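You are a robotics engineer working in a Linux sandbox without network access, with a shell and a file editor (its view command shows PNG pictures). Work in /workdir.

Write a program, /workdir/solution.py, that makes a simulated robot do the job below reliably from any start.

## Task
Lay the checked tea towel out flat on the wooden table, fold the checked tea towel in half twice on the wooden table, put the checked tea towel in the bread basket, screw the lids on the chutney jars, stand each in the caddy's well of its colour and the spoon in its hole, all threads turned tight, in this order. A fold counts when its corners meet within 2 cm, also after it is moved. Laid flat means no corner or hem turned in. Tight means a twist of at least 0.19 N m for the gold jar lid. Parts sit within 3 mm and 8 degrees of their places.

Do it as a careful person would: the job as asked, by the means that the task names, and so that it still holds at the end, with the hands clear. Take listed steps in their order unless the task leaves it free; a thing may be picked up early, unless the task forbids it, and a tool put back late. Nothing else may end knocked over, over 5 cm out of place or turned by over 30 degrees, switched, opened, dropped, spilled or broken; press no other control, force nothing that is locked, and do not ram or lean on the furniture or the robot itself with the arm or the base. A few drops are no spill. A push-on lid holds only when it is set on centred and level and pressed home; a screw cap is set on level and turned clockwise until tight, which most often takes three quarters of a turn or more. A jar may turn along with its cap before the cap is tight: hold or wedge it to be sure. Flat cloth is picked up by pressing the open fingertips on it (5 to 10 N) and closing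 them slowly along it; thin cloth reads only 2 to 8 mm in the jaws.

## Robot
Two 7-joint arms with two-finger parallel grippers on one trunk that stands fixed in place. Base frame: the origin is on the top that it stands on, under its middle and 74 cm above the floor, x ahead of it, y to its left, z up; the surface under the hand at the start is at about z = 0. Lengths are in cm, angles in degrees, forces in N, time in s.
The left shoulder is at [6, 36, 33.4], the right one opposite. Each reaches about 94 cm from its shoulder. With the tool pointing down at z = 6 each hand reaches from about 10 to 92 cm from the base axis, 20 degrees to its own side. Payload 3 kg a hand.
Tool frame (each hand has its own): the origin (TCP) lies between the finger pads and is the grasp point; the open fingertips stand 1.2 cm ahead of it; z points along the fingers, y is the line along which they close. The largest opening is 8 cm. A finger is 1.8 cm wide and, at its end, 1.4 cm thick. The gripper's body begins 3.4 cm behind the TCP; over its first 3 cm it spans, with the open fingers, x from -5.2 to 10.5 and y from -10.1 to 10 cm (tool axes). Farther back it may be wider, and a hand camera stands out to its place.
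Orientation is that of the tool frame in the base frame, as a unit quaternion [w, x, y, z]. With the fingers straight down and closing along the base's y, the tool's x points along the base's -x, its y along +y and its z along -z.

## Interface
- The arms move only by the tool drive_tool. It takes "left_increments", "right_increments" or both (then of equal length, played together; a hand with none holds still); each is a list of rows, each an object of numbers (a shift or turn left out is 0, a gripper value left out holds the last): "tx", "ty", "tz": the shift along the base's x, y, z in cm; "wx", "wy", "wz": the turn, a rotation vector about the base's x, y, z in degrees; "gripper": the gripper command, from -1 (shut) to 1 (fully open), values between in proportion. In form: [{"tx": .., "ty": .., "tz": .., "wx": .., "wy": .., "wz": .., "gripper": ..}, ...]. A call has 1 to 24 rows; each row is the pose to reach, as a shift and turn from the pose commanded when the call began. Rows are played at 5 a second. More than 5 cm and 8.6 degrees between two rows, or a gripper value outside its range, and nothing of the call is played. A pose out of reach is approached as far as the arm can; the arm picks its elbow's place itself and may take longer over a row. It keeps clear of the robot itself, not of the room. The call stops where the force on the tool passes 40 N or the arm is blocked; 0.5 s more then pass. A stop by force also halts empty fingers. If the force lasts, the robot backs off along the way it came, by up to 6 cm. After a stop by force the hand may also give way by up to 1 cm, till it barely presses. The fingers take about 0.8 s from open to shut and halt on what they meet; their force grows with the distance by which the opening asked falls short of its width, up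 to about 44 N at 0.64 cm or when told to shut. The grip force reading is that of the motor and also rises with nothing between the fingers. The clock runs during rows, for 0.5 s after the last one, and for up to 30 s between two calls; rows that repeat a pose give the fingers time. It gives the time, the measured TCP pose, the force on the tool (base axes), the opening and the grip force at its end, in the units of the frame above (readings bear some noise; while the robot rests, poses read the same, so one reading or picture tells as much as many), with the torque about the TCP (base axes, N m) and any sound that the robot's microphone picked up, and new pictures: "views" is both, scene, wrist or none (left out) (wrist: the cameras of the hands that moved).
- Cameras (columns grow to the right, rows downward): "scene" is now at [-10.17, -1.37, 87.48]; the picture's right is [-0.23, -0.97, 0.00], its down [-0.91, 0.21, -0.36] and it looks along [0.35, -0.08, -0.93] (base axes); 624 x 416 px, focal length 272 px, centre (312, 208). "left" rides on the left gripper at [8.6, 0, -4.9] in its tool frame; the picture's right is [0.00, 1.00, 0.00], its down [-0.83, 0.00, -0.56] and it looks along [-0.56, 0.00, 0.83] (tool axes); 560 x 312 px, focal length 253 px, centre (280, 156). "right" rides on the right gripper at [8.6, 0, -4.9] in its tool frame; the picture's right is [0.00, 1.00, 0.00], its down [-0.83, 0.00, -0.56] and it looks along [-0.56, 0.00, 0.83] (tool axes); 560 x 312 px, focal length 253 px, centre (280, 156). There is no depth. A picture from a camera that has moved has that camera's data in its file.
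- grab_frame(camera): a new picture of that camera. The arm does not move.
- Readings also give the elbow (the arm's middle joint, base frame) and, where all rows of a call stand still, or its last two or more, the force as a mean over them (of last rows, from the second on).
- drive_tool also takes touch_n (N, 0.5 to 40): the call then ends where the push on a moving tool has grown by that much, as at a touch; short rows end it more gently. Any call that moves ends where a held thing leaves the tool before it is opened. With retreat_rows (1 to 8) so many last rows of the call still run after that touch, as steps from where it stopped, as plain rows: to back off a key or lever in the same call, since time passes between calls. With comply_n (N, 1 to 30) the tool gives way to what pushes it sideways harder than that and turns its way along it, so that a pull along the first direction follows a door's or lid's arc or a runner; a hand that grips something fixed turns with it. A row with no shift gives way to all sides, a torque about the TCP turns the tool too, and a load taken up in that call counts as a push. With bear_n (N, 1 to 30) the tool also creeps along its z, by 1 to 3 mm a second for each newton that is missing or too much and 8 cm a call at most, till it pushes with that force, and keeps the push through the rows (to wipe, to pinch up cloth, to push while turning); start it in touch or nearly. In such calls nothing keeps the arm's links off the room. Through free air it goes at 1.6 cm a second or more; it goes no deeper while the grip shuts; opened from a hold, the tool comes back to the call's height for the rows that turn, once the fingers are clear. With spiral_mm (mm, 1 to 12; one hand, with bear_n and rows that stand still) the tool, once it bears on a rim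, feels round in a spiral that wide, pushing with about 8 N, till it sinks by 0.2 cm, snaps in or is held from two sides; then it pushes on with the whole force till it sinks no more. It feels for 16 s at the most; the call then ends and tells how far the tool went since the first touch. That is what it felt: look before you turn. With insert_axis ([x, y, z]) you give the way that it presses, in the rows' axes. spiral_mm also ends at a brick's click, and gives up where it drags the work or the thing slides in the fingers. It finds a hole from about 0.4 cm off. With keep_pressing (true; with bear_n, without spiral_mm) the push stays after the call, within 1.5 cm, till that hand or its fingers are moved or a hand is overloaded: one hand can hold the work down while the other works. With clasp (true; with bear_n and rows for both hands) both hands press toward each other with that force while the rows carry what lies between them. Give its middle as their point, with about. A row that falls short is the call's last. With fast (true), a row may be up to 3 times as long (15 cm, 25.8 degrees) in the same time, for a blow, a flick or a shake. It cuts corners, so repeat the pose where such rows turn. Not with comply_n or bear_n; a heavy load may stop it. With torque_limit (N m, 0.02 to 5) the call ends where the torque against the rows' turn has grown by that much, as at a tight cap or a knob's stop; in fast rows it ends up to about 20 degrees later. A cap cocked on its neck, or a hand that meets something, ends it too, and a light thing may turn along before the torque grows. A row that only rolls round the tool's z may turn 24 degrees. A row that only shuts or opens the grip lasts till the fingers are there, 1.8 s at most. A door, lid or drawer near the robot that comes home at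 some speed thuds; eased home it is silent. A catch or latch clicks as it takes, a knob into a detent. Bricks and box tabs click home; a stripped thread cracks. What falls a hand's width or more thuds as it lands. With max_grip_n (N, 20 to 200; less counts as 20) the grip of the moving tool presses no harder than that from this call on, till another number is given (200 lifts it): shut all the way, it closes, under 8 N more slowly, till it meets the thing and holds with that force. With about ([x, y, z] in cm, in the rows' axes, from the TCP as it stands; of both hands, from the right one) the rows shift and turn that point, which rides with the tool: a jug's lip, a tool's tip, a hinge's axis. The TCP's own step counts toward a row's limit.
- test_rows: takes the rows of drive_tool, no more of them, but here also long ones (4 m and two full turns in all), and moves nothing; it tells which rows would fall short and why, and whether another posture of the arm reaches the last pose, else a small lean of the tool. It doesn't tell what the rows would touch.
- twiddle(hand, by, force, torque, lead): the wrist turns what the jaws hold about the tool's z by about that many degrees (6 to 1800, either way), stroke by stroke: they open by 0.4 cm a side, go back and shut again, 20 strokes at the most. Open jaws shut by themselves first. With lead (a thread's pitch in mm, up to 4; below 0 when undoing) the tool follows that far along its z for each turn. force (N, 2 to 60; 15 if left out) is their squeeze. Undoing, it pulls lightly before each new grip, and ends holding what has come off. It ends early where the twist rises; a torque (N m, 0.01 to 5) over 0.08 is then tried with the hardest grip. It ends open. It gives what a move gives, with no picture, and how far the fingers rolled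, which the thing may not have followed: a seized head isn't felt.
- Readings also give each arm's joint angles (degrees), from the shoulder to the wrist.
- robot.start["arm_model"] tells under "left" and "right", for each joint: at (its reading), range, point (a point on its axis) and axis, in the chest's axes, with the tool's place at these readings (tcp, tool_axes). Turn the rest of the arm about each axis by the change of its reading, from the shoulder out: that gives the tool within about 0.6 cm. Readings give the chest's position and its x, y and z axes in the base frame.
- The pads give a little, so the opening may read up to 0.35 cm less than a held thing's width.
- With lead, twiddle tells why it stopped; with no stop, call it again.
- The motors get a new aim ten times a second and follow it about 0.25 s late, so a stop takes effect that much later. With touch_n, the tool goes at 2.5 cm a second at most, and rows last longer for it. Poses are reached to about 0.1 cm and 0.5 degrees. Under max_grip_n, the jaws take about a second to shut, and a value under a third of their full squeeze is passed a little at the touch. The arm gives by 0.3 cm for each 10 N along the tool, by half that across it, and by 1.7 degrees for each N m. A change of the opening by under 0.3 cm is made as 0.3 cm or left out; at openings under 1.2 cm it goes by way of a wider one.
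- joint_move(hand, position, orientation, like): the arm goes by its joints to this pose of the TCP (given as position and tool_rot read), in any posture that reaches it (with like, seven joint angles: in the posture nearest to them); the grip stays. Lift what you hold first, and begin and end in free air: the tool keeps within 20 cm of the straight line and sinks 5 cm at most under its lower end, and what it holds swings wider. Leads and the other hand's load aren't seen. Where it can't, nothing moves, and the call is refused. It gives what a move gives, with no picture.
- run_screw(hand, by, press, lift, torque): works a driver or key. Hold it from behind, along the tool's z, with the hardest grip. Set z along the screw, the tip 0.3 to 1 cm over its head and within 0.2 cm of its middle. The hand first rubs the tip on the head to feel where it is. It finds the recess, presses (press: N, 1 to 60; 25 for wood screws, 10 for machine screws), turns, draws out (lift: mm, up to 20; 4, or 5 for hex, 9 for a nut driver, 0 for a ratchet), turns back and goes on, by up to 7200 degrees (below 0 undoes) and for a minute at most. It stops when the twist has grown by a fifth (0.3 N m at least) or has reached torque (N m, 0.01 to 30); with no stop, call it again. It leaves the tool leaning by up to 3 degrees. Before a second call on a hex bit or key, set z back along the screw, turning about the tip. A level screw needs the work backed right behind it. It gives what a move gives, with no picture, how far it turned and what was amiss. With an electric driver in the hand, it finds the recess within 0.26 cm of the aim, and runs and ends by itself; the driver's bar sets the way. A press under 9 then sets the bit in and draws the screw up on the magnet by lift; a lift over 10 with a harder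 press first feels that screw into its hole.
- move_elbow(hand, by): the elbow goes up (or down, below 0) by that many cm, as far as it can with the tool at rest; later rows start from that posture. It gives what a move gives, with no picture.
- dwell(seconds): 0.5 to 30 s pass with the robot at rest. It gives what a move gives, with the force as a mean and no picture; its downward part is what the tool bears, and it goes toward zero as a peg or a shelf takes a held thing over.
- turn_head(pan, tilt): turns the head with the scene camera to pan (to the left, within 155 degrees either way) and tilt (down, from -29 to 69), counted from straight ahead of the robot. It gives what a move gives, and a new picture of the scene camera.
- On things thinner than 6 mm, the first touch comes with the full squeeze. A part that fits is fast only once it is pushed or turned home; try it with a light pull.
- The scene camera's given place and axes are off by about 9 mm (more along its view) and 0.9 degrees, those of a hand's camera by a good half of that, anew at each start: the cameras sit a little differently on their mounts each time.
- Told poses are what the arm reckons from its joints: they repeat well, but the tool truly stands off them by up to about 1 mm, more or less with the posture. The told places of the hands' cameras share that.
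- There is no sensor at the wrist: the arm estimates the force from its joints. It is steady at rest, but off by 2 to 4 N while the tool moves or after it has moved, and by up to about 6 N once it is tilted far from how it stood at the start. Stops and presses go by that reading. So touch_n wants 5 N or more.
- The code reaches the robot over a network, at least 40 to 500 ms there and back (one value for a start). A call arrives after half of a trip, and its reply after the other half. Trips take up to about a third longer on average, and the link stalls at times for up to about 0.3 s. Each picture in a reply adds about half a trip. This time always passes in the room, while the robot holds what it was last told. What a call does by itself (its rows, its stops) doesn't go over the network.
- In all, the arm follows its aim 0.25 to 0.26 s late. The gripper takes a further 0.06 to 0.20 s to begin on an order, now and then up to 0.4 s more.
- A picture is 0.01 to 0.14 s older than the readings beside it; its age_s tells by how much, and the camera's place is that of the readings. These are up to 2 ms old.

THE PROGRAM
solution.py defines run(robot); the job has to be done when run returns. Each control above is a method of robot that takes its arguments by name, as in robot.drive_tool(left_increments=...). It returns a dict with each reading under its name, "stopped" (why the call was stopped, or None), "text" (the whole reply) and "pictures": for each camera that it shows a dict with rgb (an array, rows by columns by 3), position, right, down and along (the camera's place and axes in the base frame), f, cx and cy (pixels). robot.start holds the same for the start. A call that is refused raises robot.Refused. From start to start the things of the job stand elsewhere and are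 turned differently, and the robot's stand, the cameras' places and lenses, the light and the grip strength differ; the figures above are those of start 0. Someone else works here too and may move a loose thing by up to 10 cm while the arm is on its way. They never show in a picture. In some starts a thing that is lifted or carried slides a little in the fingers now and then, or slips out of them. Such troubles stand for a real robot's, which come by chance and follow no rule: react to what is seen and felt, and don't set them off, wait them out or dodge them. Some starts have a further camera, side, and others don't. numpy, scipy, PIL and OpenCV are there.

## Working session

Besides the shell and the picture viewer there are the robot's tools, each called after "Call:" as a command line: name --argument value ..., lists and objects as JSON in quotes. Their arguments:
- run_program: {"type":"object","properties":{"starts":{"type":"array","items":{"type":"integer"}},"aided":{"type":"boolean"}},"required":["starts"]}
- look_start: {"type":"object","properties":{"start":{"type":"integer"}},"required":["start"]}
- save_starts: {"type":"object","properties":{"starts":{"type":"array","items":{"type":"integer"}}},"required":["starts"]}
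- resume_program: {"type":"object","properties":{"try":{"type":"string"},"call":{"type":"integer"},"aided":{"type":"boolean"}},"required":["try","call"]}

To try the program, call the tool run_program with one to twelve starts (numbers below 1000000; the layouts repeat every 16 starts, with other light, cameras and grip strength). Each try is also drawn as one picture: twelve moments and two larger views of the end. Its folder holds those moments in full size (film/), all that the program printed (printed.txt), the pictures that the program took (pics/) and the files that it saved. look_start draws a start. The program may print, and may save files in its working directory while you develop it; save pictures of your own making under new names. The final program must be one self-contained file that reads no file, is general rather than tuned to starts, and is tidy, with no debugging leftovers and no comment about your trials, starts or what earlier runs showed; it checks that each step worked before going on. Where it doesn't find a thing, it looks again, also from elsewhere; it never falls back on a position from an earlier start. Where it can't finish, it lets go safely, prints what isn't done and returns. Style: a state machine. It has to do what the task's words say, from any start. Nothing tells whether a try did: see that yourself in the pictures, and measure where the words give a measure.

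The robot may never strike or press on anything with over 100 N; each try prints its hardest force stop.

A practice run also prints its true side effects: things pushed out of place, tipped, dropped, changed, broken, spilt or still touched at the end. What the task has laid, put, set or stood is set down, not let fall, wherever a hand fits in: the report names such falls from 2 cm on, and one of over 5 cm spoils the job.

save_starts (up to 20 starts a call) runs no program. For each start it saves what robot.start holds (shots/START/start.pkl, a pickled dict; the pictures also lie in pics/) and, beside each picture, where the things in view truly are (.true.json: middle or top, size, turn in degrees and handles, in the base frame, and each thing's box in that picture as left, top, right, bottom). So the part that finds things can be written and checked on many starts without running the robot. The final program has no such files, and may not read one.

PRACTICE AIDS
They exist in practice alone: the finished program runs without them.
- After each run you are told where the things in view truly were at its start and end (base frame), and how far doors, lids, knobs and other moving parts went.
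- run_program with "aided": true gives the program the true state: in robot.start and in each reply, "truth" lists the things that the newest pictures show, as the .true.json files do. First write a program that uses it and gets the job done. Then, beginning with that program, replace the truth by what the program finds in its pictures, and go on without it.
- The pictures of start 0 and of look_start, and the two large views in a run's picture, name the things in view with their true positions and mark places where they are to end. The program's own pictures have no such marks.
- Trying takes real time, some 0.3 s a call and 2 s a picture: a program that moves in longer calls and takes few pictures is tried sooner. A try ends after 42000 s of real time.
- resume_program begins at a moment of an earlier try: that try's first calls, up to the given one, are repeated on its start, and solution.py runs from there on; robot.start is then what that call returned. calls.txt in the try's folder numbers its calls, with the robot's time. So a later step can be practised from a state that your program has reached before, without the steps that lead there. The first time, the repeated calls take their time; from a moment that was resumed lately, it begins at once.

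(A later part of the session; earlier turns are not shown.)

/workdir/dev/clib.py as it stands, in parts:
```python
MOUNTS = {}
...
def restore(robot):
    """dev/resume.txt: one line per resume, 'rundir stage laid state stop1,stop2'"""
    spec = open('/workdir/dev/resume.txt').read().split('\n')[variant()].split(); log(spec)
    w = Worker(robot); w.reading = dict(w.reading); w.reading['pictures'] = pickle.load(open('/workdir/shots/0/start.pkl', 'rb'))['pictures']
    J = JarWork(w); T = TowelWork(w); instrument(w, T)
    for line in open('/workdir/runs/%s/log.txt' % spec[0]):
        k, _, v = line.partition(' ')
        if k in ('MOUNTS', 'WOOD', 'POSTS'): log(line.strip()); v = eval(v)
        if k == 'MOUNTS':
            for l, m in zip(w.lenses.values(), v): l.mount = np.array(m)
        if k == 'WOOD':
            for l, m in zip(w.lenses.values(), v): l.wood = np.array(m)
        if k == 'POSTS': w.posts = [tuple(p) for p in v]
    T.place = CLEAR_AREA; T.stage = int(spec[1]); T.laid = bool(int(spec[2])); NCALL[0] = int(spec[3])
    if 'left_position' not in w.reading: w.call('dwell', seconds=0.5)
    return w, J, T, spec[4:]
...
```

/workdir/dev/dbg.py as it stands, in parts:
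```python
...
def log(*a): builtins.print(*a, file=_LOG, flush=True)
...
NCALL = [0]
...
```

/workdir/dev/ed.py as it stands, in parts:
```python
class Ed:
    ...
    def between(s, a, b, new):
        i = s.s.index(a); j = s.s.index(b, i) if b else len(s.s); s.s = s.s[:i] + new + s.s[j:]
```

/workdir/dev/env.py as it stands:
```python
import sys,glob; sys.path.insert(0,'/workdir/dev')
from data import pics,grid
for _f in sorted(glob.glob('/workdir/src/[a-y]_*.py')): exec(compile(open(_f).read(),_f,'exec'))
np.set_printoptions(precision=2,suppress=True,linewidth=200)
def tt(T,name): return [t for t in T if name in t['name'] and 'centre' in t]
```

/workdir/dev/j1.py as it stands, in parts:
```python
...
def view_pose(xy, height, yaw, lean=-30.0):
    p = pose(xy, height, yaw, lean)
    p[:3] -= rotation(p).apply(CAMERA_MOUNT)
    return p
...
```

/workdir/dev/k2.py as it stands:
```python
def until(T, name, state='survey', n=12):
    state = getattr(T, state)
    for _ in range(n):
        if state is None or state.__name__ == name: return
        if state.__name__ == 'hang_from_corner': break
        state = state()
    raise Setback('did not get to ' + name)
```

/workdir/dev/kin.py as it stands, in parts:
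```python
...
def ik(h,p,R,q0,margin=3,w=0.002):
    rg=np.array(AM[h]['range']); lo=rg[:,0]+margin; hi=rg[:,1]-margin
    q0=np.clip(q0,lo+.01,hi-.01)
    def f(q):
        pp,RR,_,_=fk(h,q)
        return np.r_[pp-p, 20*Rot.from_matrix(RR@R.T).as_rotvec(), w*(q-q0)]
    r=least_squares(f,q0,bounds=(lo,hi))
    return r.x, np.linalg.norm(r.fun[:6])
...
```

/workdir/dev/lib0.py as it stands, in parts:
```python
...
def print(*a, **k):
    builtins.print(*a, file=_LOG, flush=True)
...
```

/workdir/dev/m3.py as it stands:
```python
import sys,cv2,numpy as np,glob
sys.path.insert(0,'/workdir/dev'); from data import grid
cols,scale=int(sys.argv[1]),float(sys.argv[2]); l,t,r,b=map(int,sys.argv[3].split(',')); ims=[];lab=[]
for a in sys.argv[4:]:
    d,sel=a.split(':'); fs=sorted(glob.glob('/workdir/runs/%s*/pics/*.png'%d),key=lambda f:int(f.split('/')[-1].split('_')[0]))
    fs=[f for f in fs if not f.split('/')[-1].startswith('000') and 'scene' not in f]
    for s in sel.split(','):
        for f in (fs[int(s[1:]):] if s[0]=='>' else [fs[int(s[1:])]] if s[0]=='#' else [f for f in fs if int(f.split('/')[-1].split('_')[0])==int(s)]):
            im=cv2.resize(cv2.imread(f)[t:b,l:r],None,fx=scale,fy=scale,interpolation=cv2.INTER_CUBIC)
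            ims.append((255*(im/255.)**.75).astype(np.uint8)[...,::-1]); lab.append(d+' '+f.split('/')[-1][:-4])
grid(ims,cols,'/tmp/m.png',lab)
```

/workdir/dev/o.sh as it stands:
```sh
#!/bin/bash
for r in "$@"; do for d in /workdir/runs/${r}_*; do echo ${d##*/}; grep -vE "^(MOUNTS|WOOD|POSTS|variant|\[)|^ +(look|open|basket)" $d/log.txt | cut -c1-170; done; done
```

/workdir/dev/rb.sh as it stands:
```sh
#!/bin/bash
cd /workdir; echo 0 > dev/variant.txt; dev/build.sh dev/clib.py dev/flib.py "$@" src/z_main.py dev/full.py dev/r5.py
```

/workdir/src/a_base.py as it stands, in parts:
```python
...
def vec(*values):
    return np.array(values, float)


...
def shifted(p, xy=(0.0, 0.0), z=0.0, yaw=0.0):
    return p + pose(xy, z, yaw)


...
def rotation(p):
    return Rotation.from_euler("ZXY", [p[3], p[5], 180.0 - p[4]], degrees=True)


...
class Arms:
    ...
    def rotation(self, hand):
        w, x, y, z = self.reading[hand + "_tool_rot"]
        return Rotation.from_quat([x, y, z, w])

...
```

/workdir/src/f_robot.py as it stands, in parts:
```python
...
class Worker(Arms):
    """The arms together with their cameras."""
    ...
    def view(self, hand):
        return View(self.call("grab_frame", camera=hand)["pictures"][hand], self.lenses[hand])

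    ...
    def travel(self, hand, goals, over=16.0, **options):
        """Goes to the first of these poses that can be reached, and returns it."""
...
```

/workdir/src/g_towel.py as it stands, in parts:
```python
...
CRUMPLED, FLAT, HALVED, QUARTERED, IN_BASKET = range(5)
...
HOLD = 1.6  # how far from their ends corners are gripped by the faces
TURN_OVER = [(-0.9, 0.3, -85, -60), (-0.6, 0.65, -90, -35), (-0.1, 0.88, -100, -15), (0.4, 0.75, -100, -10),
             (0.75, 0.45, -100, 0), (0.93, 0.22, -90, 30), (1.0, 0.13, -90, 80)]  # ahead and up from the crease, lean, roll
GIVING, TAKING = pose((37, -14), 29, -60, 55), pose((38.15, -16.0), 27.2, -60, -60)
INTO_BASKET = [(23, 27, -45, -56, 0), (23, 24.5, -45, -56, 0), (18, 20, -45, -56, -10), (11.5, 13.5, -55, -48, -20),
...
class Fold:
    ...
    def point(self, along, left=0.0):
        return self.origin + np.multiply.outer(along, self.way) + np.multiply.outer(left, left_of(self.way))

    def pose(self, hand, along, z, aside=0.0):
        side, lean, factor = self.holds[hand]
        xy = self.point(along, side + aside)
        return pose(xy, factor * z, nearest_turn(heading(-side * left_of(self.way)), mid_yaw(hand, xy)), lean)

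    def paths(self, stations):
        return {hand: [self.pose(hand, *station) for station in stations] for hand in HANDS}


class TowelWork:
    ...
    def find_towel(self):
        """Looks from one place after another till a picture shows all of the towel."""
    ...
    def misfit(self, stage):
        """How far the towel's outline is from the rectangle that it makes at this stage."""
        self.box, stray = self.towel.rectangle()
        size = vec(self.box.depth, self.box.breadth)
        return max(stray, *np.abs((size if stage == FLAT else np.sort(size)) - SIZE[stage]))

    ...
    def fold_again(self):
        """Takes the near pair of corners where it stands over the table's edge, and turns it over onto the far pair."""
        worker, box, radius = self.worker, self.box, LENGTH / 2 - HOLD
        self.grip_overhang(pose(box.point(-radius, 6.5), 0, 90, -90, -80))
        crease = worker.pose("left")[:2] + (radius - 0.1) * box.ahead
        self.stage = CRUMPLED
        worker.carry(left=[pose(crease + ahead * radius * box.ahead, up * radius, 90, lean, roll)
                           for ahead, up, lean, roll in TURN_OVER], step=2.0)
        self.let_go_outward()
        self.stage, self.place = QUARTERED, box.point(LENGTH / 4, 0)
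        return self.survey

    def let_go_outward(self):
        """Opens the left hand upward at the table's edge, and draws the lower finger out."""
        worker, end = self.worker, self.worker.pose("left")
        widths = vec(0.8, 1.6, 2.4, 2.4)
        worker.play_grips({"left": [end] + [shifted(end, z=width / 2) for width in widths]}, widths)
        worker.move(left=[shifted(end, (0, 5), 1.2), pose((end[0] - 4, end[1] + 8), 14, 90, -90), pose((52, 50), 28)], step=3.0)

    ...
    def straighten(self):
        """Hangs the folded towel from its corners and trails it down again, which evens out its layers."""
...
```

```bash
cd /workdir && cat > /tmp/k.py <<'E'
import sys; sys.path.insert(0,'dev')
from kin import *
from env import *
for off,dip in ((0,0),(-15,0),(-25,0),(0,10),(-15,10)):
    print('off',off,'dip',dip)
    q=np.array([20,50,0,80,0,50,0.])
    path=[pose((28,52),22,90),pose((28,60),11,90,-90+off,-80),pose((28,52),0.5,90,-90+off,-80)]
    crease=vec(46.2,52.4);R=18.2
    path+=[pose(crease+a*R*vec(1,0),u*R,90-dip*(r>50),l+off,r) for a,u,l,r in TURN_OVER]
    e=path[-1]
    path+=[shifted(e,(0,5),1.2)]
    last=pose((40,45),30,90)
    for p in path:
        for s in np.linspace(0,1,6)[1:]:
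            pp=last+(p-last)*s
            q,er=ik('left',pp[:3],rotation(pp).as_matrix(),q,margin=1)
        last=p
        print(p.round(1),q.round(),round(er,2), rotation(p).apply([0,0,1]))
E
python3 /tmp/k.py; grep -h "^end t\|^arc t\|^before t" runs/16[0-8]*/log.txt | cut -c1-230 | tail -8
```

```text
off 0 dip 0
[28. 52. 22. 90.  0.  0.] [ -4. -52. -40. 173. -37.  57.  81.] 0.01 [ 0.  0. -1.]
[ 28.  60.  11.  90. -90. -80.] [  41.  -97. -112.  118.  -22.  107.   -7.] 0.0 [ 0. -1. -0.]
[ 28.   52.    0.5  90.  -90.  -80. ] [  43.  -98. -126.  122.  -31.   96.  -15.] 0.0 [ 0. -1. -0.]
[ 29.8  52.4   5.5  90.  -85.  -60. ] [  42.  -90. -123.  129.  -24.   88.    5.] 0.0 [ 0.08 -1.   -0.04]
[ 35.3  52.4  11.8  90.  -90.  -35. ] [  53.  -84. -117.  127.  -11.   89.   30.] 0.0 [-0. -1. -0.]
[  44.4   52.4   16.    90.  -100.   -15. ] [  70.  -85. -114.  115.    3.   92.   51.] 0.0 [-0.04 -0.98  0.17]
[  53.5   52.4   13.6   90.  -100.   -10. ] [  85.  -90. -114.   98.    6.   92.   56.] 0.0 [-0.03 -0.98  0.17]
[  59.8   52.4    8.2   90.  -100.     0. ] [  99.  -96. -117.   80.    7.   94.   63.] 0.0 [-0.   -0.98  0.17]
[ 63.1  52.4   4.   90.  -90.   30. ] [ 109.  -92. -123.   71.    9.   92.   88.] 0.0 [-0. -1. -0.]
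[ 64.4  52.4   2.4  90.  -90.   80. ] [ 134.  -77. -163.   64.   48.  104.  118.] 0.86 [-0. -1. -0.]
[ 64.4  57.4   3.6  90.  -90.   80. ] [ 132.  -79. -163.   58.   47.  107.  118.] 2.09 [-0. -1. -0.]
off -15 dip 0
[28. 52. 22. 90.  0.  0.] [ -4. -52. -40. 173. -37.  57.  81.] 0.01 [ 0.  0. -1.]
[  28.   60.   11.   90. -105.  -80.] [  51.  -98. -111.  110.  -22.  120.   -8.] 0.0 [-0.25 -0.97  0.04]
[  28.    52.     0.5   90.  -105.   -80. ] [  54.  -98. -125.  114.  -30.  107.  -18.] 0.0 [-0.25 -0.97  0.04]
[  29.8   52.4    5.5   90.  -100.   -60. ] [  54.  -91. -124.  119.  -19.  101.    2.] 0.0 [-0.15 -0.98  0.09]
[  35.3   52.4   11.8   90.  -105.   -35. ] [  63.  -85. -121.  118.   -3.  102.   26.] 0.0 [-0.15 -0.97  0.21]
[  44.4   52.4   16.    90.  -115.   -15. ] [  76.  -87. -120.  108.   14.  103.   47.] 0.0 [-0.11 -0.91  0.41]
[  53.5   52.4   13.6   90.  -115.   -10. ] [  90.  -93. -119.   91.   17.  102.   53.] 0.0 [-0.07 -0.91  0.42]
[  59.8   52.4    8.2   90.  -115.     0. ] [ 105.  -98. -123.   72.   23.  105.   59.] 0.0 [-0.   -0.91  0.42]
[  63.1   52.4    4.    90.  -105.    30. ] [ 110.  -92. -130.   72.   26.   94.   82.] 0.0 [ 0.13 -0.97  0.22]
[  64.4   52.4    2.4   90.  -105.    80. ] [ 124.  -74. -153.   80.   50.   89.  118.] 0.0 [ 0.25 -0.97  0.04]
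[  64.4   57.4    3.6   90.  -105.    80. ] [ 128.  -73. -163.   72.   57.   98.  118.] 0.39 [ 0.25 -0.97  0.04]
off -25 dip 0
[28. 52. 22. 90.  0.  0.] [ -4. -52. -40. 173. -37.  57.  81.] 0.01 [ 0.  0. -1.]
[  28.   60.   11.   90. -115.  -80.] [  58.  -98. -111.  105.  -22.  127.  -10.] 0.0 [-0.42 -0.91  0.07]
[  28.    52.     0.5   90.  -115.   -80. ] [  62.  -98. -124.  110.  -30.  114.  -21.] 0.0 [-0.42 -0.91  0.07]
[  29.8   52.4    5.5   90.  -110.   -60. ] [  62.  -91. -125.  113.  -17.  110.   -1.] 0.0 [-0.3  -0.94  0.17]
[  35.3   52.4   11.8   90.  -115.   -35. ] [  70.  -86. -125.  112.    2.  110.   23.] 0.0 [-0.24 -0.91  0.35]
[  44.4   52.4   16.    90.  -125.   -15. ] [  82.  -87. -124.  104.   21.  111.   44.] 0.0 [-0.15 -0.82  0.55]
[  53.5   52.4   13.6   90.  -125.   -10. ] [  95.  -95. -123.   87.   25.  110.   51.] 0.0 [-0.1  -0.82  0.56]
[  59.8   52.4    8.2   90.  -125.     0. ] [ 110.  -98. -130.   67.   36.  113.   57.] 0.0 [-0.   -0.82  0.57]
[  63.1   52.4    4.    90.  -115.    30. ] [ 112.  -90. -137.   73.   40.   97.   78.] 0.0 [ 0.21 -0.91  0.37]
[  64.4   52.4    2.4   90.  -115.    80. ] [ 115.  -74. -145.   89.   52.   77.  116.] 0.0 [ 0.42 -0.91  0.07]
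[  64.4   57.4    3.6   90.  -115.    80. ] [ 118.  -73. -151.   82.   55.   85.  118.] 0.0 [ 0.42 -0.91  0.07]
off 0 dip 10
[28. 52. 22. 90.  0.  0.] [ -4. -52. -40. 173. -37.  57.  81.] 0.01 [ 0.  0. -1.]
[ 28.  60.  11.  90. -90. -80.] [  41.  -97. -112.  118.  -22.  107.   -7.] 0.0 [ 0. -1. -0.]
[ 28.   52.    0.5  90.  -90.  -80. ] [  43.  -98. -126.  122.  -31.   96.  -15.] 0.0 [ 0. -1. -0.]
[ 29.8  52.4   5.5  90.  -85.  -60. ] [  42.  -90. -123.  129.  -24.   88.    5.] 0.0 [ 0.08 -1.   -0.04]
[ 35.3  52.4  11.8  90.  -90.  -35. ] [  53.  -84. -117.  127.  -11.   89.   30.] 0.0 [-0. -1. -0.]
[  44.4   52.4   16.    90.  -100.   -15. ] [  70.  -85. -114.  115.    3.   92.   51.] 0.0 [-0.04 -0.98  0.17]
[  53.5   52.4   13.6   90.  -100.   -10. ] [  85.  -90. -114.   98.    6.   92.   56.] 0.0 [-0.03 -0.98  0.17]
[  59.8   52.4    8.2   90.  -100.     0. ] [  99.  -96. -117.   80.    7.   94.   63.] 0.0 [-0.   -0.98  0.17]
[ 63.1  52.4   4.   90.  -90.   30. ] [ 109.  -92. -123.   71.    9.   92.   88.] 0.0 [-0. -1. -0.]
[ 64.4  52.4   2.4  80.  -90.   80. ] [ 137.  -82. -163.   53.   42.  112.  118.] 2.0 [-0.17 -0.98  0.  ]
[ 64.4  57.4   3.6  80.  -90.   80. ] [ 134.  -83. -163.   48.   41.  115.  118.] 3.29 [-0.17 -0.98  0.  ]
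off -15 dip 10
[28. 52. 22. 90.  0.  0.] [ -4. -52. -40. 173. -37.  57.  81.] 0.01 [ 0.  0. -1.]
[  28.   60.   11.   90. -105.  -80.] [  51.  -98. -111.  110.  -22.  120.   -8.] 0.0 [-0.25 -0.97  0.04]
[  28.    52.     0.5   90.  -105.   -80. ] [  54.  -98. -125.  114.  -30.  107.  -18.] 0.0 [-0.25 -0.97  0.04]
[  29.8   52.4    5.5   90.  -100.   -60. ] [  54.  -91. -124.  119.  -19.  101.    2.] 0.0 [-0.15 -0.98  0.09]
[  35.3   52.4   11.8   90.  -105.   -35. ] [  63.  -85. -121.  118.   -3.  102.   26.] 0.0 [-0.15 -0.97  0.21]
[  44.4   52.4   16.    90.  -115.   -15. ] [  76.  -87. -120.  108.   14.  103.   47.] 0.0 [-0.11 -0.91  0.41]
[  53.5   52.4   13.6   90.  -115.   -10. ] [  90.  -93. -119.   91.   17.  102.   53.] 0.0 [-0.07 -0.91  0.42]
[  59.8   52.4    8.2   90.  -115.     0. ] [ 105.  -98. -123.   72.   23.  105.   59.] 0.0 [-0.   -0.91  0.42]
[  63.1   52.4    4.    90.  -105.    30. ] [ 110.  -92. -130.   72.   26.   94.   82.] 0.0 [ 0.13 -0.97  0.22]
[  64.4   52.4    2.4   80.  -105.    80. ] [ 133.  -76. -163.   68.   52.  102.  118.] 0.5 [ 0.08 -1.    0.04]
[  64.4   57.4    3.6   80.  -105.    80. ] [ 130.  -78. -163.   62.   51.  105.  118.] 1.78 [ 0.08 -1.    0.04]
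arc t 355.1 [  29.61   51.92    5.42 -113.23   64.86   66.28] F [5.3, 2.9, 1.7] Tz -0.66 w 0.24 g 42.2 j [-114, 58, 48, 133, -1, 78, -209]
arc t 358.4 [  27.84   52.05    2.34 -160.22   19.29   73.95] F [5.4, 4.0, 1.6] Tz -0.6 w 0.24 g 42.5 j [-131, 76, 54, 134, -26, 79, -209]
end t 360.7 [  25.11   52.03    2.38 -145.4    33.21   72.06] F [4.4, 2.8, 2.1] Tz -0.52 w 0.24 g 42.0 j [-132, 71, 52, 136, -24, 79, -208]
end t 359.2 [  25.05   52.      2.39 -144.44   34.09   71.76] F [3.2, 2.6, 0.9] Tz -0.36 w 0.24 g 42.1 j [-132, 70, 52, 136, -24, 78, -208]
end t 355.1 [  25.04   51.98    2.14 -100.33   78.51   64.53] F [5.2, 3.2, 2.3] Tz -0.64 w 0.24 g 42.0 j [-116, 62, 41, 131, -6, 82, -209]
end t 359.9 [  25.12   51.94    2.3  -151.34   27.68   73.12] F [4.5, 2.5, 2.0] Tz -0.39 w 0.24 g 41.6 j [-134, 73, 53, 136, -26, 80, -209]
end t 359.5 [  25.03   51.98    2.33 -151.96   27.3    73.02] F [5.1, 4.4, 1.4] Tz -0.48 w 0.24 g 41.7 j [-134, 73, 53, 136, -27, 80, -208]
end t 360.2 [  25.1    51.99    2.42 -146.55   32.05   72.1 ] F [4.6, 3.8, 2.1] Tz -0.48 w 0.24 g 42.0 j [-132, 70, 52, 136, -24, 79, -209]
```

```bash
cd /workdir && cat > /tmp/k.py <<'E'
import sys; sys.path.insert(0,'dev')
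from kin import *
from env import *
for off,er_ in ((0,55),(-10,55),(-10,62)):
    print('off',off,'roll',er_)
    q=np.array([20,50,0,80,0,50,0.])
    path=[pose((28,52),22,90),pose((28,60),11,90,-90+off,-80),pose((28,52),0.5,90,-90+off,-80)]
    crease=vec(47.5,52.4);R=18.2
    path+=[pose(crease+a*R*vec(1,0),u*R,90,l+off,min(r,er_)) for a,u,l,r in TURN_OVER]
    e=path[-1]
    path+=[shifted(e,(0,4),1.2)]
    last=pose((40,45),30,90)
    for k,p in enumerate(path):
        for s in np.linspace(0,1,6)[1:]:
            pp=last+(p-last)*s
            q,er=ik('left',pp[:3],rotation(pp).as_matrix(),q,margin=1)
        last=p
        if k>7 or k==2: print(p.round(1),q.round(),round(er,2), rotation(p).apply([0,0,1]))
E
python3 /tmp/k.py
```

```text
off 0 roll 55
[ 28.   52.    0.5  90.  -90.  -80. ] [  43.  -98. -126.  122.  -31.   96.  -15.] 0.0 [ 0. -1. -0.]
[ 64.4  52.4   4.   90.  -90.   30. ] [ 111.  -93. -123.   66.    9.   94.   89.] 0.0 [-0. -1. -0.]
[ 65.7  52.4   2.4  90.  -90.   55. ] [ 118.  -94. -127.   58.   13.   97.  112.] 0.0 [-0. -1. -0.]
[ 65.7  56.4   3.6  90.  -90.   55. ] [ 121.  -97. -126.   45.   13.  106.  114.] 0.0 [-0. -1. -0.]
off -10 roll 55
[  28.    52.     0.5   90.  -100.   -80. ] [  51.  -98. -125.  117.  -30.  103.  -17.] 0.0 [-0.17 -0.98  0.03]
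[  64.4   52.4    4.    90.  -100.    30. ] [ 112.  -93. -127.   67.   21.   94.   85.] 0.0 [ 0.09 -0.98  0.15]
[  65.7   52.4    2.4   90.  -100.    55. ] [ 115.  -91. -132.   67.   25.   91.  107.] 0.0 [ 0.14 -0.98  0.1 ]
[  65.7   56.4    3.6   90.  -100.    55. ] [ 116.  -93. -132.   58.   25.   97.  110.] 0.0 [ 0.14 -0.98  0.1 ]
off -10 roll 62
[  28.    52.     0.5   90.  -100.   -80. ] [  51.  -98. -125.  117.  -30.  103.  -17.] 0.0 [-0.17 -0.98  0.03]
[  64.4   52.4    4.    90.  -100.    30. ] [ 112.  -93. -127.   67.   21.   94.   85.] 0.0 [ 0.09 -0.98  0.15]
[  65.7   52.4    2.4   90.  -100.    62. ] [ 115.  -89. -133.   69.   26.   89.  113.] 0.0 [ 0.15 -0.98  0.08]
[  65.7   56.4    3.6   90.  -100.    62. ] [ 115.  -91. -133.   60.   26.   95.  116.] 0.0 [ 0.15 -0.98  0.08]
```

```bash
cd /workdir && python3 - <<'E'
import sys; sys.path.insert(0,'dev'); from ed import Ed
with Ed('src/g_towel.py') as e:
    e.between("TURN_OVER = [", "GIVING, TAKING", '''TURN_OVER = [(-0.9, 0.3, -95, -60), (-0.6, 0.65, -100, -35), (-0.1, 0.88, -110, -15), (0.4, 0.75, -110, -10),
             (0.75, 0.45, -110, 0), (0.93, 0.22, -100, 30), (1.0, 0.13, -100, 58)]  # ahead and up from the crease, lean, roll
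''')
    e.rep("pose(box.point(-radius, 6.5), 0, 90, -90, -80))", "pose(box.point(-radius, 6.5), 0, 90, -100, -80))")
    e.rep("[shifted(end, (0, 5), 1.2), pose((end[0] - 4, end[1] + 8), 14, 90, -90), pose((52, 50), 28)]", "[shifted(end, (-0.5, 4), 1.2), pose((end[0] - 6, end[1] + 7), 14, 90, -90), pose((52, 50), 28, 90)]")
E
cat > dev/resume.txt <<'E'
159_start37 2 1 213 T.find_towel();T.misfit(HALVED);T.fold_again();until(T,'end')
E
sed -i 's/T.place = CLEAR_AREA; T.stage/T.place = CLEAR_AREA if len(spec) < 5 or "EDGE" not in spec[-1] else vec(50, 45); T.stage/' dev/clib.py
cat > dev/resume.txt <<'E'
159_start37 2 1 210 until(T,'end')#EDGE
E
dev/rb.sh dev/k2.py
```

```text
(no output)
```

Call:
resume_program --try "170_start37" --call 210 --aided true

```text
start 37: the program ran to its end; ended at 377 s after 19 calls; force stops 0; side effects: none; picture: runs/171_start37/film.png
truly, at the start (base frame, cm): checked tea towel middle [22.6, -24.2, 1.8], its own corners [[19.6, -16.6, 0.1], [14.1, -22.2, 2.0], [29.0, -35.4, 0.3], [36.9, -20.6, 0.1]], 31% lying open; wooden table top [36.9, -26.2, 0.0], turned -90.0 degrees; wooden caddy middle [19.7, 2.0, 1.2], turned -118.0 degrees; cilantro chutney jar middle [31.1, 17.5, 3.0], turned -90.0 degrees; tomato chutney jar middle [23.3, 17.5, 3.0], turned -90.0 degrees; chutney spoon middle [19.4, 14.3, 6.3], turned -90.0 degrees; gold jar lid middle [15.5, 17.5, 1.1], turned -90.0 degrees; gold jar lid middle [7.7, 17.5, 1.1], turned -90.0 degrees; leaflet middle [63.0, -19.5, 13.3], turned -85.0 degrees; bread basket middle [17.9, -57.8, 2.0], turned -83.0 degrees
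truly, at the end (base frame, cm): checked tea towel middle [55.7, 46.7, 0.6], its own corners [[65.9, 52.8, -0.1], [66.3, 52.4, -0.5], [65.5, 53.5, 0.2], [66.0, 52.6, 0.4]], 26% lying open; wooden table top [36.9, -26.2, 0.0], turned -90.0 degrees; wooden caddy middle [19.7, 2.0, 1.2], turned -118.0 degrees; cilantro chutney jar middle [31.1, 17.5, 3.0], turned -90.0 degrees; tomato chutney jar middle [23.3, 17.5, 3.0], turned -90.0 degrees; chutney spoon middle [19.4, 14.3, 6.3], turned -90.0 degrees; gold jar lid middle [15.5, 17.5, 1.1], turned -90.0 degrees; gold jar lid middle [7.7, 17.5, 1.1], turned -90.0 degrees; bread basket middle [17.9, -57.8, 2.0], turned -83.0 degrees
```

```bash
cd /workdir && dev/o.sh 171; grep -E "^ +(look|open)" runs/171*/log.txt | cut -c1-220
```

```text
171_start37
survey  323.6 call 210
fold_again  327.2 call 213
   grip left 0.27
   shut c2 [26.8 52.8  0.6] 3:(-0.5,-0.2,0.2) 0:(39.0,0.0,0.2) 1:(39.3,-0.3,-1.1) SPREAD 39.82 mid [46.3, 45.4, 0.2] w 0.27 2.73 call 220
   let go c2 [65.5 53.5  0.2] 3:(0.5,-0.9,0.2) 0:(0.4,-0.7,-0.3) 1:(0.8,-1.1,-0.7) SPREAD 1.53 mid [55.7, 46.7, 0.6] w 2.38 2.73 call 225
survey  370.5 call 225
SETBACK did not get to end
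end call 229
   look o True [46.13 45.  ] 40.2x16.2 y0.8 s1.14 e0.92 (66.2,37.1|0.90) (26.1,36.8|0.88) (25.6,52.5|0.87) (66.9,52.7|0.68) 
         open 0.50 top 1.1 [[65.8,52.8,0.8],[66.1,52.5,-0.5],[26.7,52.5,-0.7],[26.3,52.3,1.1]] 
   look o True [56.1  45.35] 20.1x16.6 y-1.8 s4.50 e0.25 (65.9,36.8|0.88) (46.5,54.0|0.67) (66.2,50.5|0.65) 
         open 0.26 top 3.9 [[65.9,52.8,-0.1],[66.3,52.4,-0.5],[65.5,53.5,0.2],[66.0,52.6,0.4]] SPREAD 1.53
```

```bash
cd /workdir && python3 dev/m3.py 2 2.5 150,40,410,260 171:#-1
```

```text
(no output)
```

View /tmp/m.png

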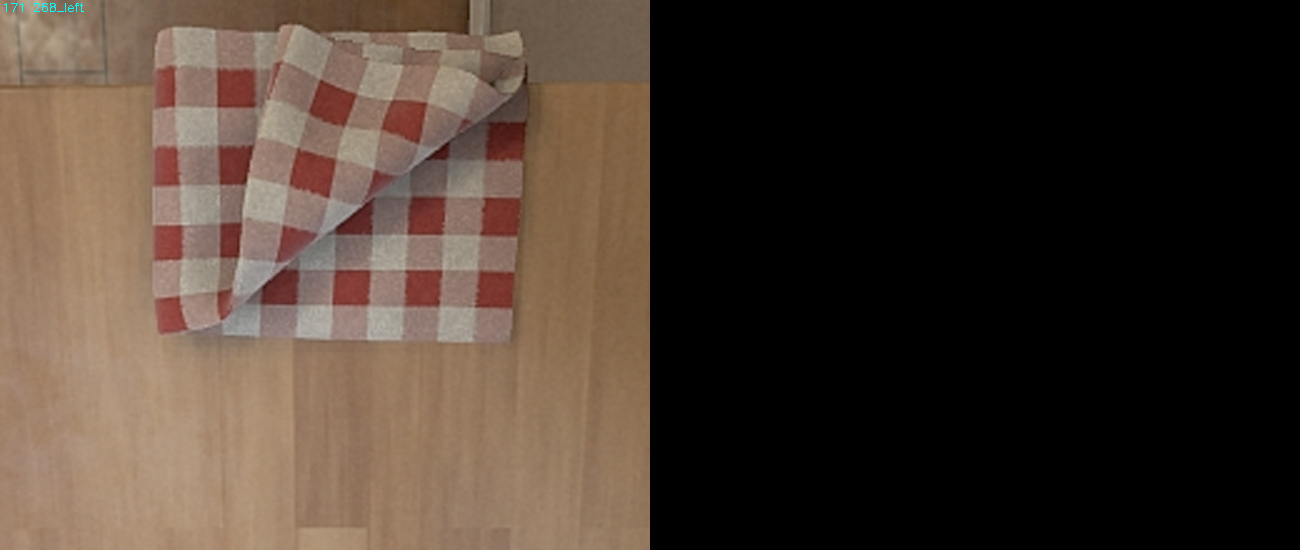

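```bash
cd /workdir
cat >> dev/k2.py <<'E'
def spy(w, xy=(38, 22), z=24, yaw=50, lean=30):
    w.travel('right', [view_pose(vec(*xy), z, yaw, lean)], over=22)
def stepwise(w, cam='right'):
    def carry(self, step=3.0, **paths):
        if list(paths) == ['left'] and np.ndim(paths['left']) == 2:
            for p in paths['left']: _carry(self, step, left=p); self.view(cam)
        else: _carry(self, step, **paths)
    Worker.carry = carry
_carry = Worker.carry
def normal(): Worker.carry = _carry
def seen(T): T.find_towel(); log('   misfit %.2f' % T.misfit(T.stage), 'call', NCALL[0])
E
cat > dev/resume.txt <<'E'
159_start37 3 1 225 seen(T);spy(w,(36,10),24,50,35);stepwise(w);T.straighten();seen(T)#EDGE
E
dev/rb.sh dev/k2.py; cat src/d_towel.py | sed -n 1,183p
```

```text
# ---------------------------------------------------------------- finding the towel

LENGTH, WIDTH, CHECK = 39.6, 31.5, 1.98
FINGER_ROW = 228  # a hand camera sees its own fingers below this row


class Corner:
    """A point of the towel's outline, the heading from it into the cloth, and how like a true corner it looks."""

    def __init__(self, xy, inward, likeness):
        self.xy, self.inward, self.likeness = xy, inward, likeness


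class Rectangle:
    """A rectangle on the table; `ahead` is the direction of its sides that lies nearest to x."""

    def __init__(self, centre, yaw, depth, breadth):
        self.centre, self.yaw, self.depth, self.breadth = centre, yaw, depth, breadth
        self.ahead, self.left = toward(yaw), toward(yaw + 90)

    def point(self, ahead, left):
        return self.centre + np.multiply.outer(ahead, self.ahead) + np.multiply.outer(left, self.left)

    def corners(self):
        return self.point(self.depth / 2 * vec(-1, -1, 1, 1), self.breadth / 2 * vec(-1, 1, 1, -1))


def checks(along, across):
    """The redness of the weave at these distances from the outer edges of a red check."""
    first, second = (np.clip(0.5 + 1.5 * np.sin(np.pi * d / CHECK), 0, 1) for d in (along, across))
    return 0.25 * (first + second) + 0.5 * first * second


def woodiness(red, yellow):
    """A measure of colour that is lower for both the white and the red of the cloth than for the wood next to it."""
    return yellow - 0.6 * np.maximum(red - yellow - 0.15, 0)


def correlation(a, b):
    a, b = (x - x.mean(axis=-1, keepdims=True) for x in (a, b))
    return (a * b).sum(axis=-1) / np.sqrt((a * a).sum(axis=-1) * (b * b).sum(axis=-1) + 1e-9)


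class Towel:
    """The towel as one picture shows it, mapped onto the level z. Its red checks tell it from other things."""

    def __init__(self, view, near, reach=32.0, z=0.15, last_row=FINGER_ROW):
        grid = self.grid = Grid(near - reach, near + reach, 0.14)
        colours = view.sample(grid.xy, z)
        seen = np.isfinite(colours[..., 0]) & (view.project(with_height(grid.xy, z))[..., 1] < last_row)
        red, yellow = (np.where(seen, tint, 0).astype(np.float32)
                       for tint in view.tint(cv2.GaussianBlur(np.nan_to_num(colours), (0, 0), 1.0)))
        self.redness = red
        spots = cv2.morphologyEx(((red > 0.12) & (red - yellow > 0.3)).astype(np.uint8), cv2.MORPH_OPEN, grid.disc(0.3))
        labels, count = ndimage.label(cv2.dilate(spots, grid.disc(2.2)))
        numbers = [ndimage.label(spots * (labels == label))[1] for label in range(1, count + 1)]
        self.found = max(numbers, default=0) >= 3
        if not self.found:
            return
        mask = self.cloth_around(spots * (labels == 1 + np.argmax(numbers)), red, yellow, seen)
        contour = max(cv2.findContours(mask, cv2.RETR_EXTERNAL, cv2.CHAIN_APPROX_NONE)[0], key=cv2.contourArea)
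        self.mask = cv2.drawContours(np.zeros_like(mask), [contour], 0, 1, cv2.FILLED)
        self.soft_mask = cv2.GaussianBlur(self.mask.astype(np.float32), (0, 0), 1.0)
        self.outline = grid.low + grid.cell * contour[:, 0]
        self.centre = grid.xy[self.mask > 0].mean(axis=0)
        self.area = self.mask.sum() * grid.cell ** 2
        self.in_sight = cv2.erode(seen.astype(np.uint8), grid.disc(0.7), borderValue=0)
        self.rim = self.outline[self.in_sight[contour[:, 0, 1], contour[:, 0, 0]] > 0]
        self.whole = len(self.rim) == len(self.outline)

    def cloth_around(self, spots, red, yellow, seen):
        """Tells cloth from the wood next to it, even where that shines."""
        grid = self.grid
        distance = ndimage.distance_transform_edt(spots == 0) * grid.cell
        core = cv2.morphologyEx(spots, cv2.MORPH_CLOSE, grid.disc(2.4)) > 0
        shade = woodiness(red, yellow)
        cloth = grid.mean_where(shade, core & (cv2.dilate(spots, grid.disc(0.3)) == 0), 2.0)
        shade = np.minimum(shade - cloth, 0.3)
        wood = grid.mean_over(cv2.dilate(grid.mean_over(shade * seen, 0.4), grid.disc(1.5)), 0.8)
        for _ in range(3):
            mask = seen & (((shade < wood / 2) & (distance < 3.4)) | (core & (shade < 0.09)))
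            mask = cv2.morphologyEx(mask.astype(np.uint8), cv2.MORPH_OPEN, grid.disc(0.15))
            bare = seen & (ndimage.binary_fill_holes(cv2.dilate(mask, grid.disc(0.3))) == 0) & (shade > 0.02)
            wood = grid.mean_where(shade, bare, 0.6)
        filled = ndimage.binary_fill_holes(mask).astype(np.uint8)
        return filled & cv2.dilate(cv2.morphologyEx(filled, cv2.MORPH_OPEN, grid.disc(0.9)), grid.disc(0.45))

    def corners(self, least=0.72):
        """The true corners that lie flat and free, the clearest first."""
        cover = self.grid.at(self.grid.mean_over(self.mask, 2.0), self.outline)
        peaks = (cover == ndimage.minimum_filter1d(cover, 31, mode="wrap")) & (cover > 0.15) & (cover < 0.4)
        peaks &= self.grid.at(self.in_sight, self.outline) > 0.9
        fitted = sorted((self.fit_corner(xy) for xy in self.outline[peaks]), key=lambda corner: -corner.likeness)
        return [corner for i, corner in enumerate(fitted)
                if corner.likeness > least and all(norm(corner.xy - other.xy) > 2 for other in fitted[:i])]

    def inward_at(self, xy, radius):
        close = (self.mask > 0) & (np.linalg.norm(self.grid.xy - xy, axis=2) < radius)
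        return heading(self.grid.xy[close].mean(axis=0) - xy)

    def fit_corner(self, guess):
        """Fits two square edges to the outline here and compares the cloth between them with the weave."""
        steps = np.arange(0.3, 4.6, 0.3)
        rim = np.concatenate([np.c_[steps, 0 * steps + gap] for gap in (0.2, 0.45, -0.2, -0.45)])
        rim, side = np.r_[rim, rim[:, ::-1]], np.tile(np.sign(rim[:, 1]), 2)
        shifts, inward = np.arange(-0.75, 0.76, 0.15), self.inward_at(guess, 3.5)
        places = guess + np.array(list(itertools.product(shifts, shifts)))
        best = (-1.0,)
        for angle in inward + np.arange(-12, 12.1, 2):
            edges = np.array([toward(angle - 45), toward(angle + 45)])
            fits = (2 * self.grid.at(self.soft_mask, places[:, None] + rim @ edges) - 1) @ side / len(side)
            best = max(best, (fits.max(), angle, places[fits.argmax()], edges), key=lambda trial: trial[0])
        fit, angle, xy, edges = best
        patch = np.array(list(itertools.product(steps, steps)))
        weaves = np.array([checks(*(patch + CHECK * vec(*phase)).T) for phase in itertools.product((0, 1), (0, 1))])
        return Corner(xy, angle, min(fit, correlation(weaves, self.grid.at(self.redness, xy + patch @ edges)).max()))

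    def tip(self, direction):
        """The end of the towel in this direction: a true corner if one lies there, else its farthest point."""
        reach = self.outline @ direction
        corners = [corner for corner in self.corners(0.6) if corner.xy @ direction > reach.max() - 2.5]
        xy = self.outline[reach.argmax()]
        return corners[0] if corners else Corner(xy, self.inward_at(xy, 7.0), 0.0)

    def skew(self, corner):
        """By how much a corner's edges are turned from the weave that shows in the towel's middle."""
        close = np.linalg.norm(self.grid.xy - self.centre, axis=2) < 6.0
        waves = np.exp(1j * np.pi / CHECK * self.grid.xy[close] @ np.array([toward(angle) for angle in range(180)]).T)
        strength = np.abs((self.redness[close] - self.redness[close].mean()) @ waves)
        return abs(nearest_turn(corner.inward - 45 - np.argmax(strength[:90] + strength[90:]), 0, 90))

    def long_side(self, corner):
        """1 if a corner's long edge is its left one, -1 if it is its right one, and 0 where that does not show."""
        left, right = (((self.outline - corner.xy) @ toward(corner.inward + turn)).max() for turn in (45, -45))
        return int(np.sign(left - right)) if max(left, right) > WIDTH + 0.5 else 0

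    def rectangle(self):
        """The rectangle along the outline's four sides, and how far the outline strays from it."""
        centre, _, angle = cv2.minAreaRect(self.outline.astype(np.float32))
        centre, yaw = np.array(centre), nearest_turn(angle, 0.0, 90.0)
        for _ in range(3):
            local = (self.outline - centre) @ np.array([toward(yaw), toward(yaw + 90)]).T
            sides = np.c_[local, -local]
            nearest = (sides - sides.max(axis=0)).argmax(axis=1)
            offsets = np.array([np.median(sides[nearest == i, i]) for i in range(4)])
            across, gaps = (sides[np.arange(len(sides)), (nearest + k) % 4] for k in (1, 0))
            gaps = gaps - offsets[nearest]
            centre = centre + (offsets[:2] - offsets[2:]) / 2 @ np.array([toward(yaw), toward(yaw + 90)])
            yaw -= math.degrees(np.clip(gaps, -0.5, 0.5) @ across / (across @ across))
        box = Rectangle(centre, yaw, *(offsets[:2] + offsets[2:] + self.grid.cell))
        missing = max(np.linalg.norm(self.outline - corner, axis=1).min() for corner in box.corners())
        return box, max(np.abs(gaps).max(), missing - 0.3)

    def evenness(self, box):
        """How well the worst patch of the rectangle shows one regular weave that runs along its sides."""
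        steps = np.arange(-2.8, 2.9, 0.4)
        patch = np.array(list(itertools.product(steps, steps)))
        phases = np.arange(0, 2 * CHECK, CHECK / 6)
        weaves = np.array([checks(*(patch + phase).T) for phase in itertools.product(phases, phases)])
        spans = [np.linspace(3.4 - size / 2, size / 2 - 3.4, round(size / 3.5)) for size in (box.depth, box.breadth)]
        return min(correlation(weaves, self.grid.at(self.redness, box.point(*(patch + middle).T))).max()
                   for middle in itertools.product(*spans))


def fit_end(outline, end, way, breadth):
    """Fits the end of a strip about this broad to points of its outline; returns its middle and the way toward it."""
    expected = breadth
    for _ in range(12):
        along, across = ((outline - end) @ np.array([way, left_of(way)]).T).T
        beside, side = np.abs(across) - breadth / 2, np.sign(across)
        front = along > beside
        gaps = np.where(front, along, beside)
        used = (along > -9) & (np.abs(gaps) < 4) & (np.hypot(along, beside) > 2)
        if min((used & front).sum(), (used & ~front).sum()) < 15:
            raise Setback("the edge to fold onto is not to be seen")
        slopes = np.c_[front, ~front * side, ~front / 2, np.where(front, -across, side * along)]
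        weights = used / np.sqrt(np.maximum(np.abs(gaps), 0.15))
        ahead, left, wider, turn = np.linalg.lstsq(np.r_[slopes * weights[:, None], [(0, 0, 2, 0)]],
                                                   np.r_[gaps * weights, 2 * (expected - breadth)], rcond=None)[0]
        end, way, breadth = end + ahead * way + left * left_of(way), toward(heading(way) + math.degrees(turn)), breadth + wider
    return end, way
```

Call:
resume_program --try "171_start37" --call 225 --aided true

```text
start 37: the program ran to its end; ended at 414 s after 33 calls; force stops 1, the hardest at 43 N; side effects: naan towel is still touched; picture: runs/172_start37/film.png
truly, at the start (base frame, cm): checked tea towel middle [22.6, -24.2, 1.8], its own corners [[19.6, -16.6, 0.1], [14.1, -22.2, 2.0], [29.0, -35.4, 0.3], [36.9, -20.6, 0.1]], 31% lying open; wooden table top [36.9, -26.2, 0.0], turned -90.0 degrees; wooden caddy middle [19.7, 2.0, 1.2], turned -118.0 degrees; cilantro chutney jar middle [31.1, 17.5, 3.0], turned -90.0 degrees; tomato chutney jar middle [23.3, 17.5, 3.0], turned -90.0 degrees; chutney spoon middle [19.4, 14.3, 6.3], turned -90.0 degrees; gold jar lid middle [15.5, 17.5, 1.1], turned -90.0 degrees; gold jar lid middle [7.7, 17.5, 1.1], turned -90.0 degrees; leaflet middle [63.0, -19.5, 13.3], turned -85.0 degrees; bread basket middle [17.9, -57.8, 2.0], turned -83.0 degrees
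truly, at the end (base frame, cm): checked tea towel middle [55.8, 46.3, 0.7], its own corners [[65.4, 52.5, 2.0], [65.9, 52.4, 2.0], [65.2, 53.3, 2.2], [65.7, 52.3, 2.1]], 26% lying open; wooden table top [36.9, -26.2, 0.0], turned -90.0 degrees; wooden caddy middle [19.7, 2.0, 1.2], turned -118.0 degrees; cilantro chutney jar middle [31.1, 17.5, 3.0], turned -90.0 degrees; tomato chutney jar middle [23.3, 17.5, 3.0], turned -90.0 degrees; chutney spoon middle [19.4, 14.3, 6.3], turned -90.0 degrees; gold jar lid middle [15.5, 17.5, 1.1], turned -90.0 degrees; gold jar lid middle [7.7, 17.5, 1.1], turned -90.0 degrees; narrow dish middle [19.4, 17.5, 1.3], turned -90.0 degrees; leaflet middle [68.1, 21.0, -20.2], turned -90.0 degrees
```

```bash
cd /workdir && cat > dev/p.sh <<'E'
#!/bin/bash
for r in "$@"; do for d in /workdir/runs/${r}_*; do echo ${d##*/}; grep -vE "^(MOUNTS|WOOD|POSTS|variant|\[)" $d/log.txt | cut -c1-190; done; done
E
chmod +x dev/p.sh; dev/p.sh 172
```

```text
172_start37
   look o True [56.21 45.41] 20.0x16.6 y-1.7 s4.30 e0.31 (66.0,36.9|0.91) (46.6,54.1|0.77) (46.0,37.5|0.68) 
         open 0.26 top 3.9 [[65.9,52.8,-0.1],[66.3,52.4,-0.5],[65.5,53.5,0.2],[66.0,52.6,0.4]] SPREAD 1.53
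   misfit 4.30 call 229
straighten  382.7 call 231
   grip left 0.46
   shut c2 [65.5 53.6  1. ] 3:(0.6,-0.9,-0.1) 0:(0.4,-0.7,-0.2) 1:(0.7,-0.9,-0.3) SPREAD 1.18 mid [55.8, 46.8, 0.6] w 0.46 2.73 call 237
  STOP 414.3 stopped in row 2 (left hand): the force on the tool passed its limit at 43 N (the readings are from after the stop); the commanded pose is n
SETBACK stopped in row 2 (left hand): the force on the tool passed its limit at 43 N (the readings are from after the stop)
SETBACK stopped in row 2 (left hand): the force on the tool passed its limit at 43 N (the readings are from after the stop)
end call 258
```

```bash
cd /workdir && tail -22 runs/172_start37/calls.txt | tr '\n' ';'; python3 dev/m3.py 4 0.62 0,0,560,312 '172:>2'
```

```text
237 397.0 s grab_frame;238 398.2 s drive_tool;239 398.3 s grab_frame;240 399.8 s drive_tool;241 399.9 s grab_frame;242 401.3 s drive_tool;243 401.4 s grab_frame;244 402.8 s drive_tool;245 402.9 s grab_frame;246 405.1 s drive_tool;247 405.2 s grab_frame;248 406.2 s drive_tool;249 406.3 s grab_frame;250 407.7 s drive_tool;251 407.8 s grab_frame;252 409.6 s drive_tool;253 409.7 s grab_frame;254 411.5 s drive_tool;255 411.6 s grab_frame;256 412.9 s drive_tool;257 413.0 s grab_frame;258 414.3 s drive_tool;
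```

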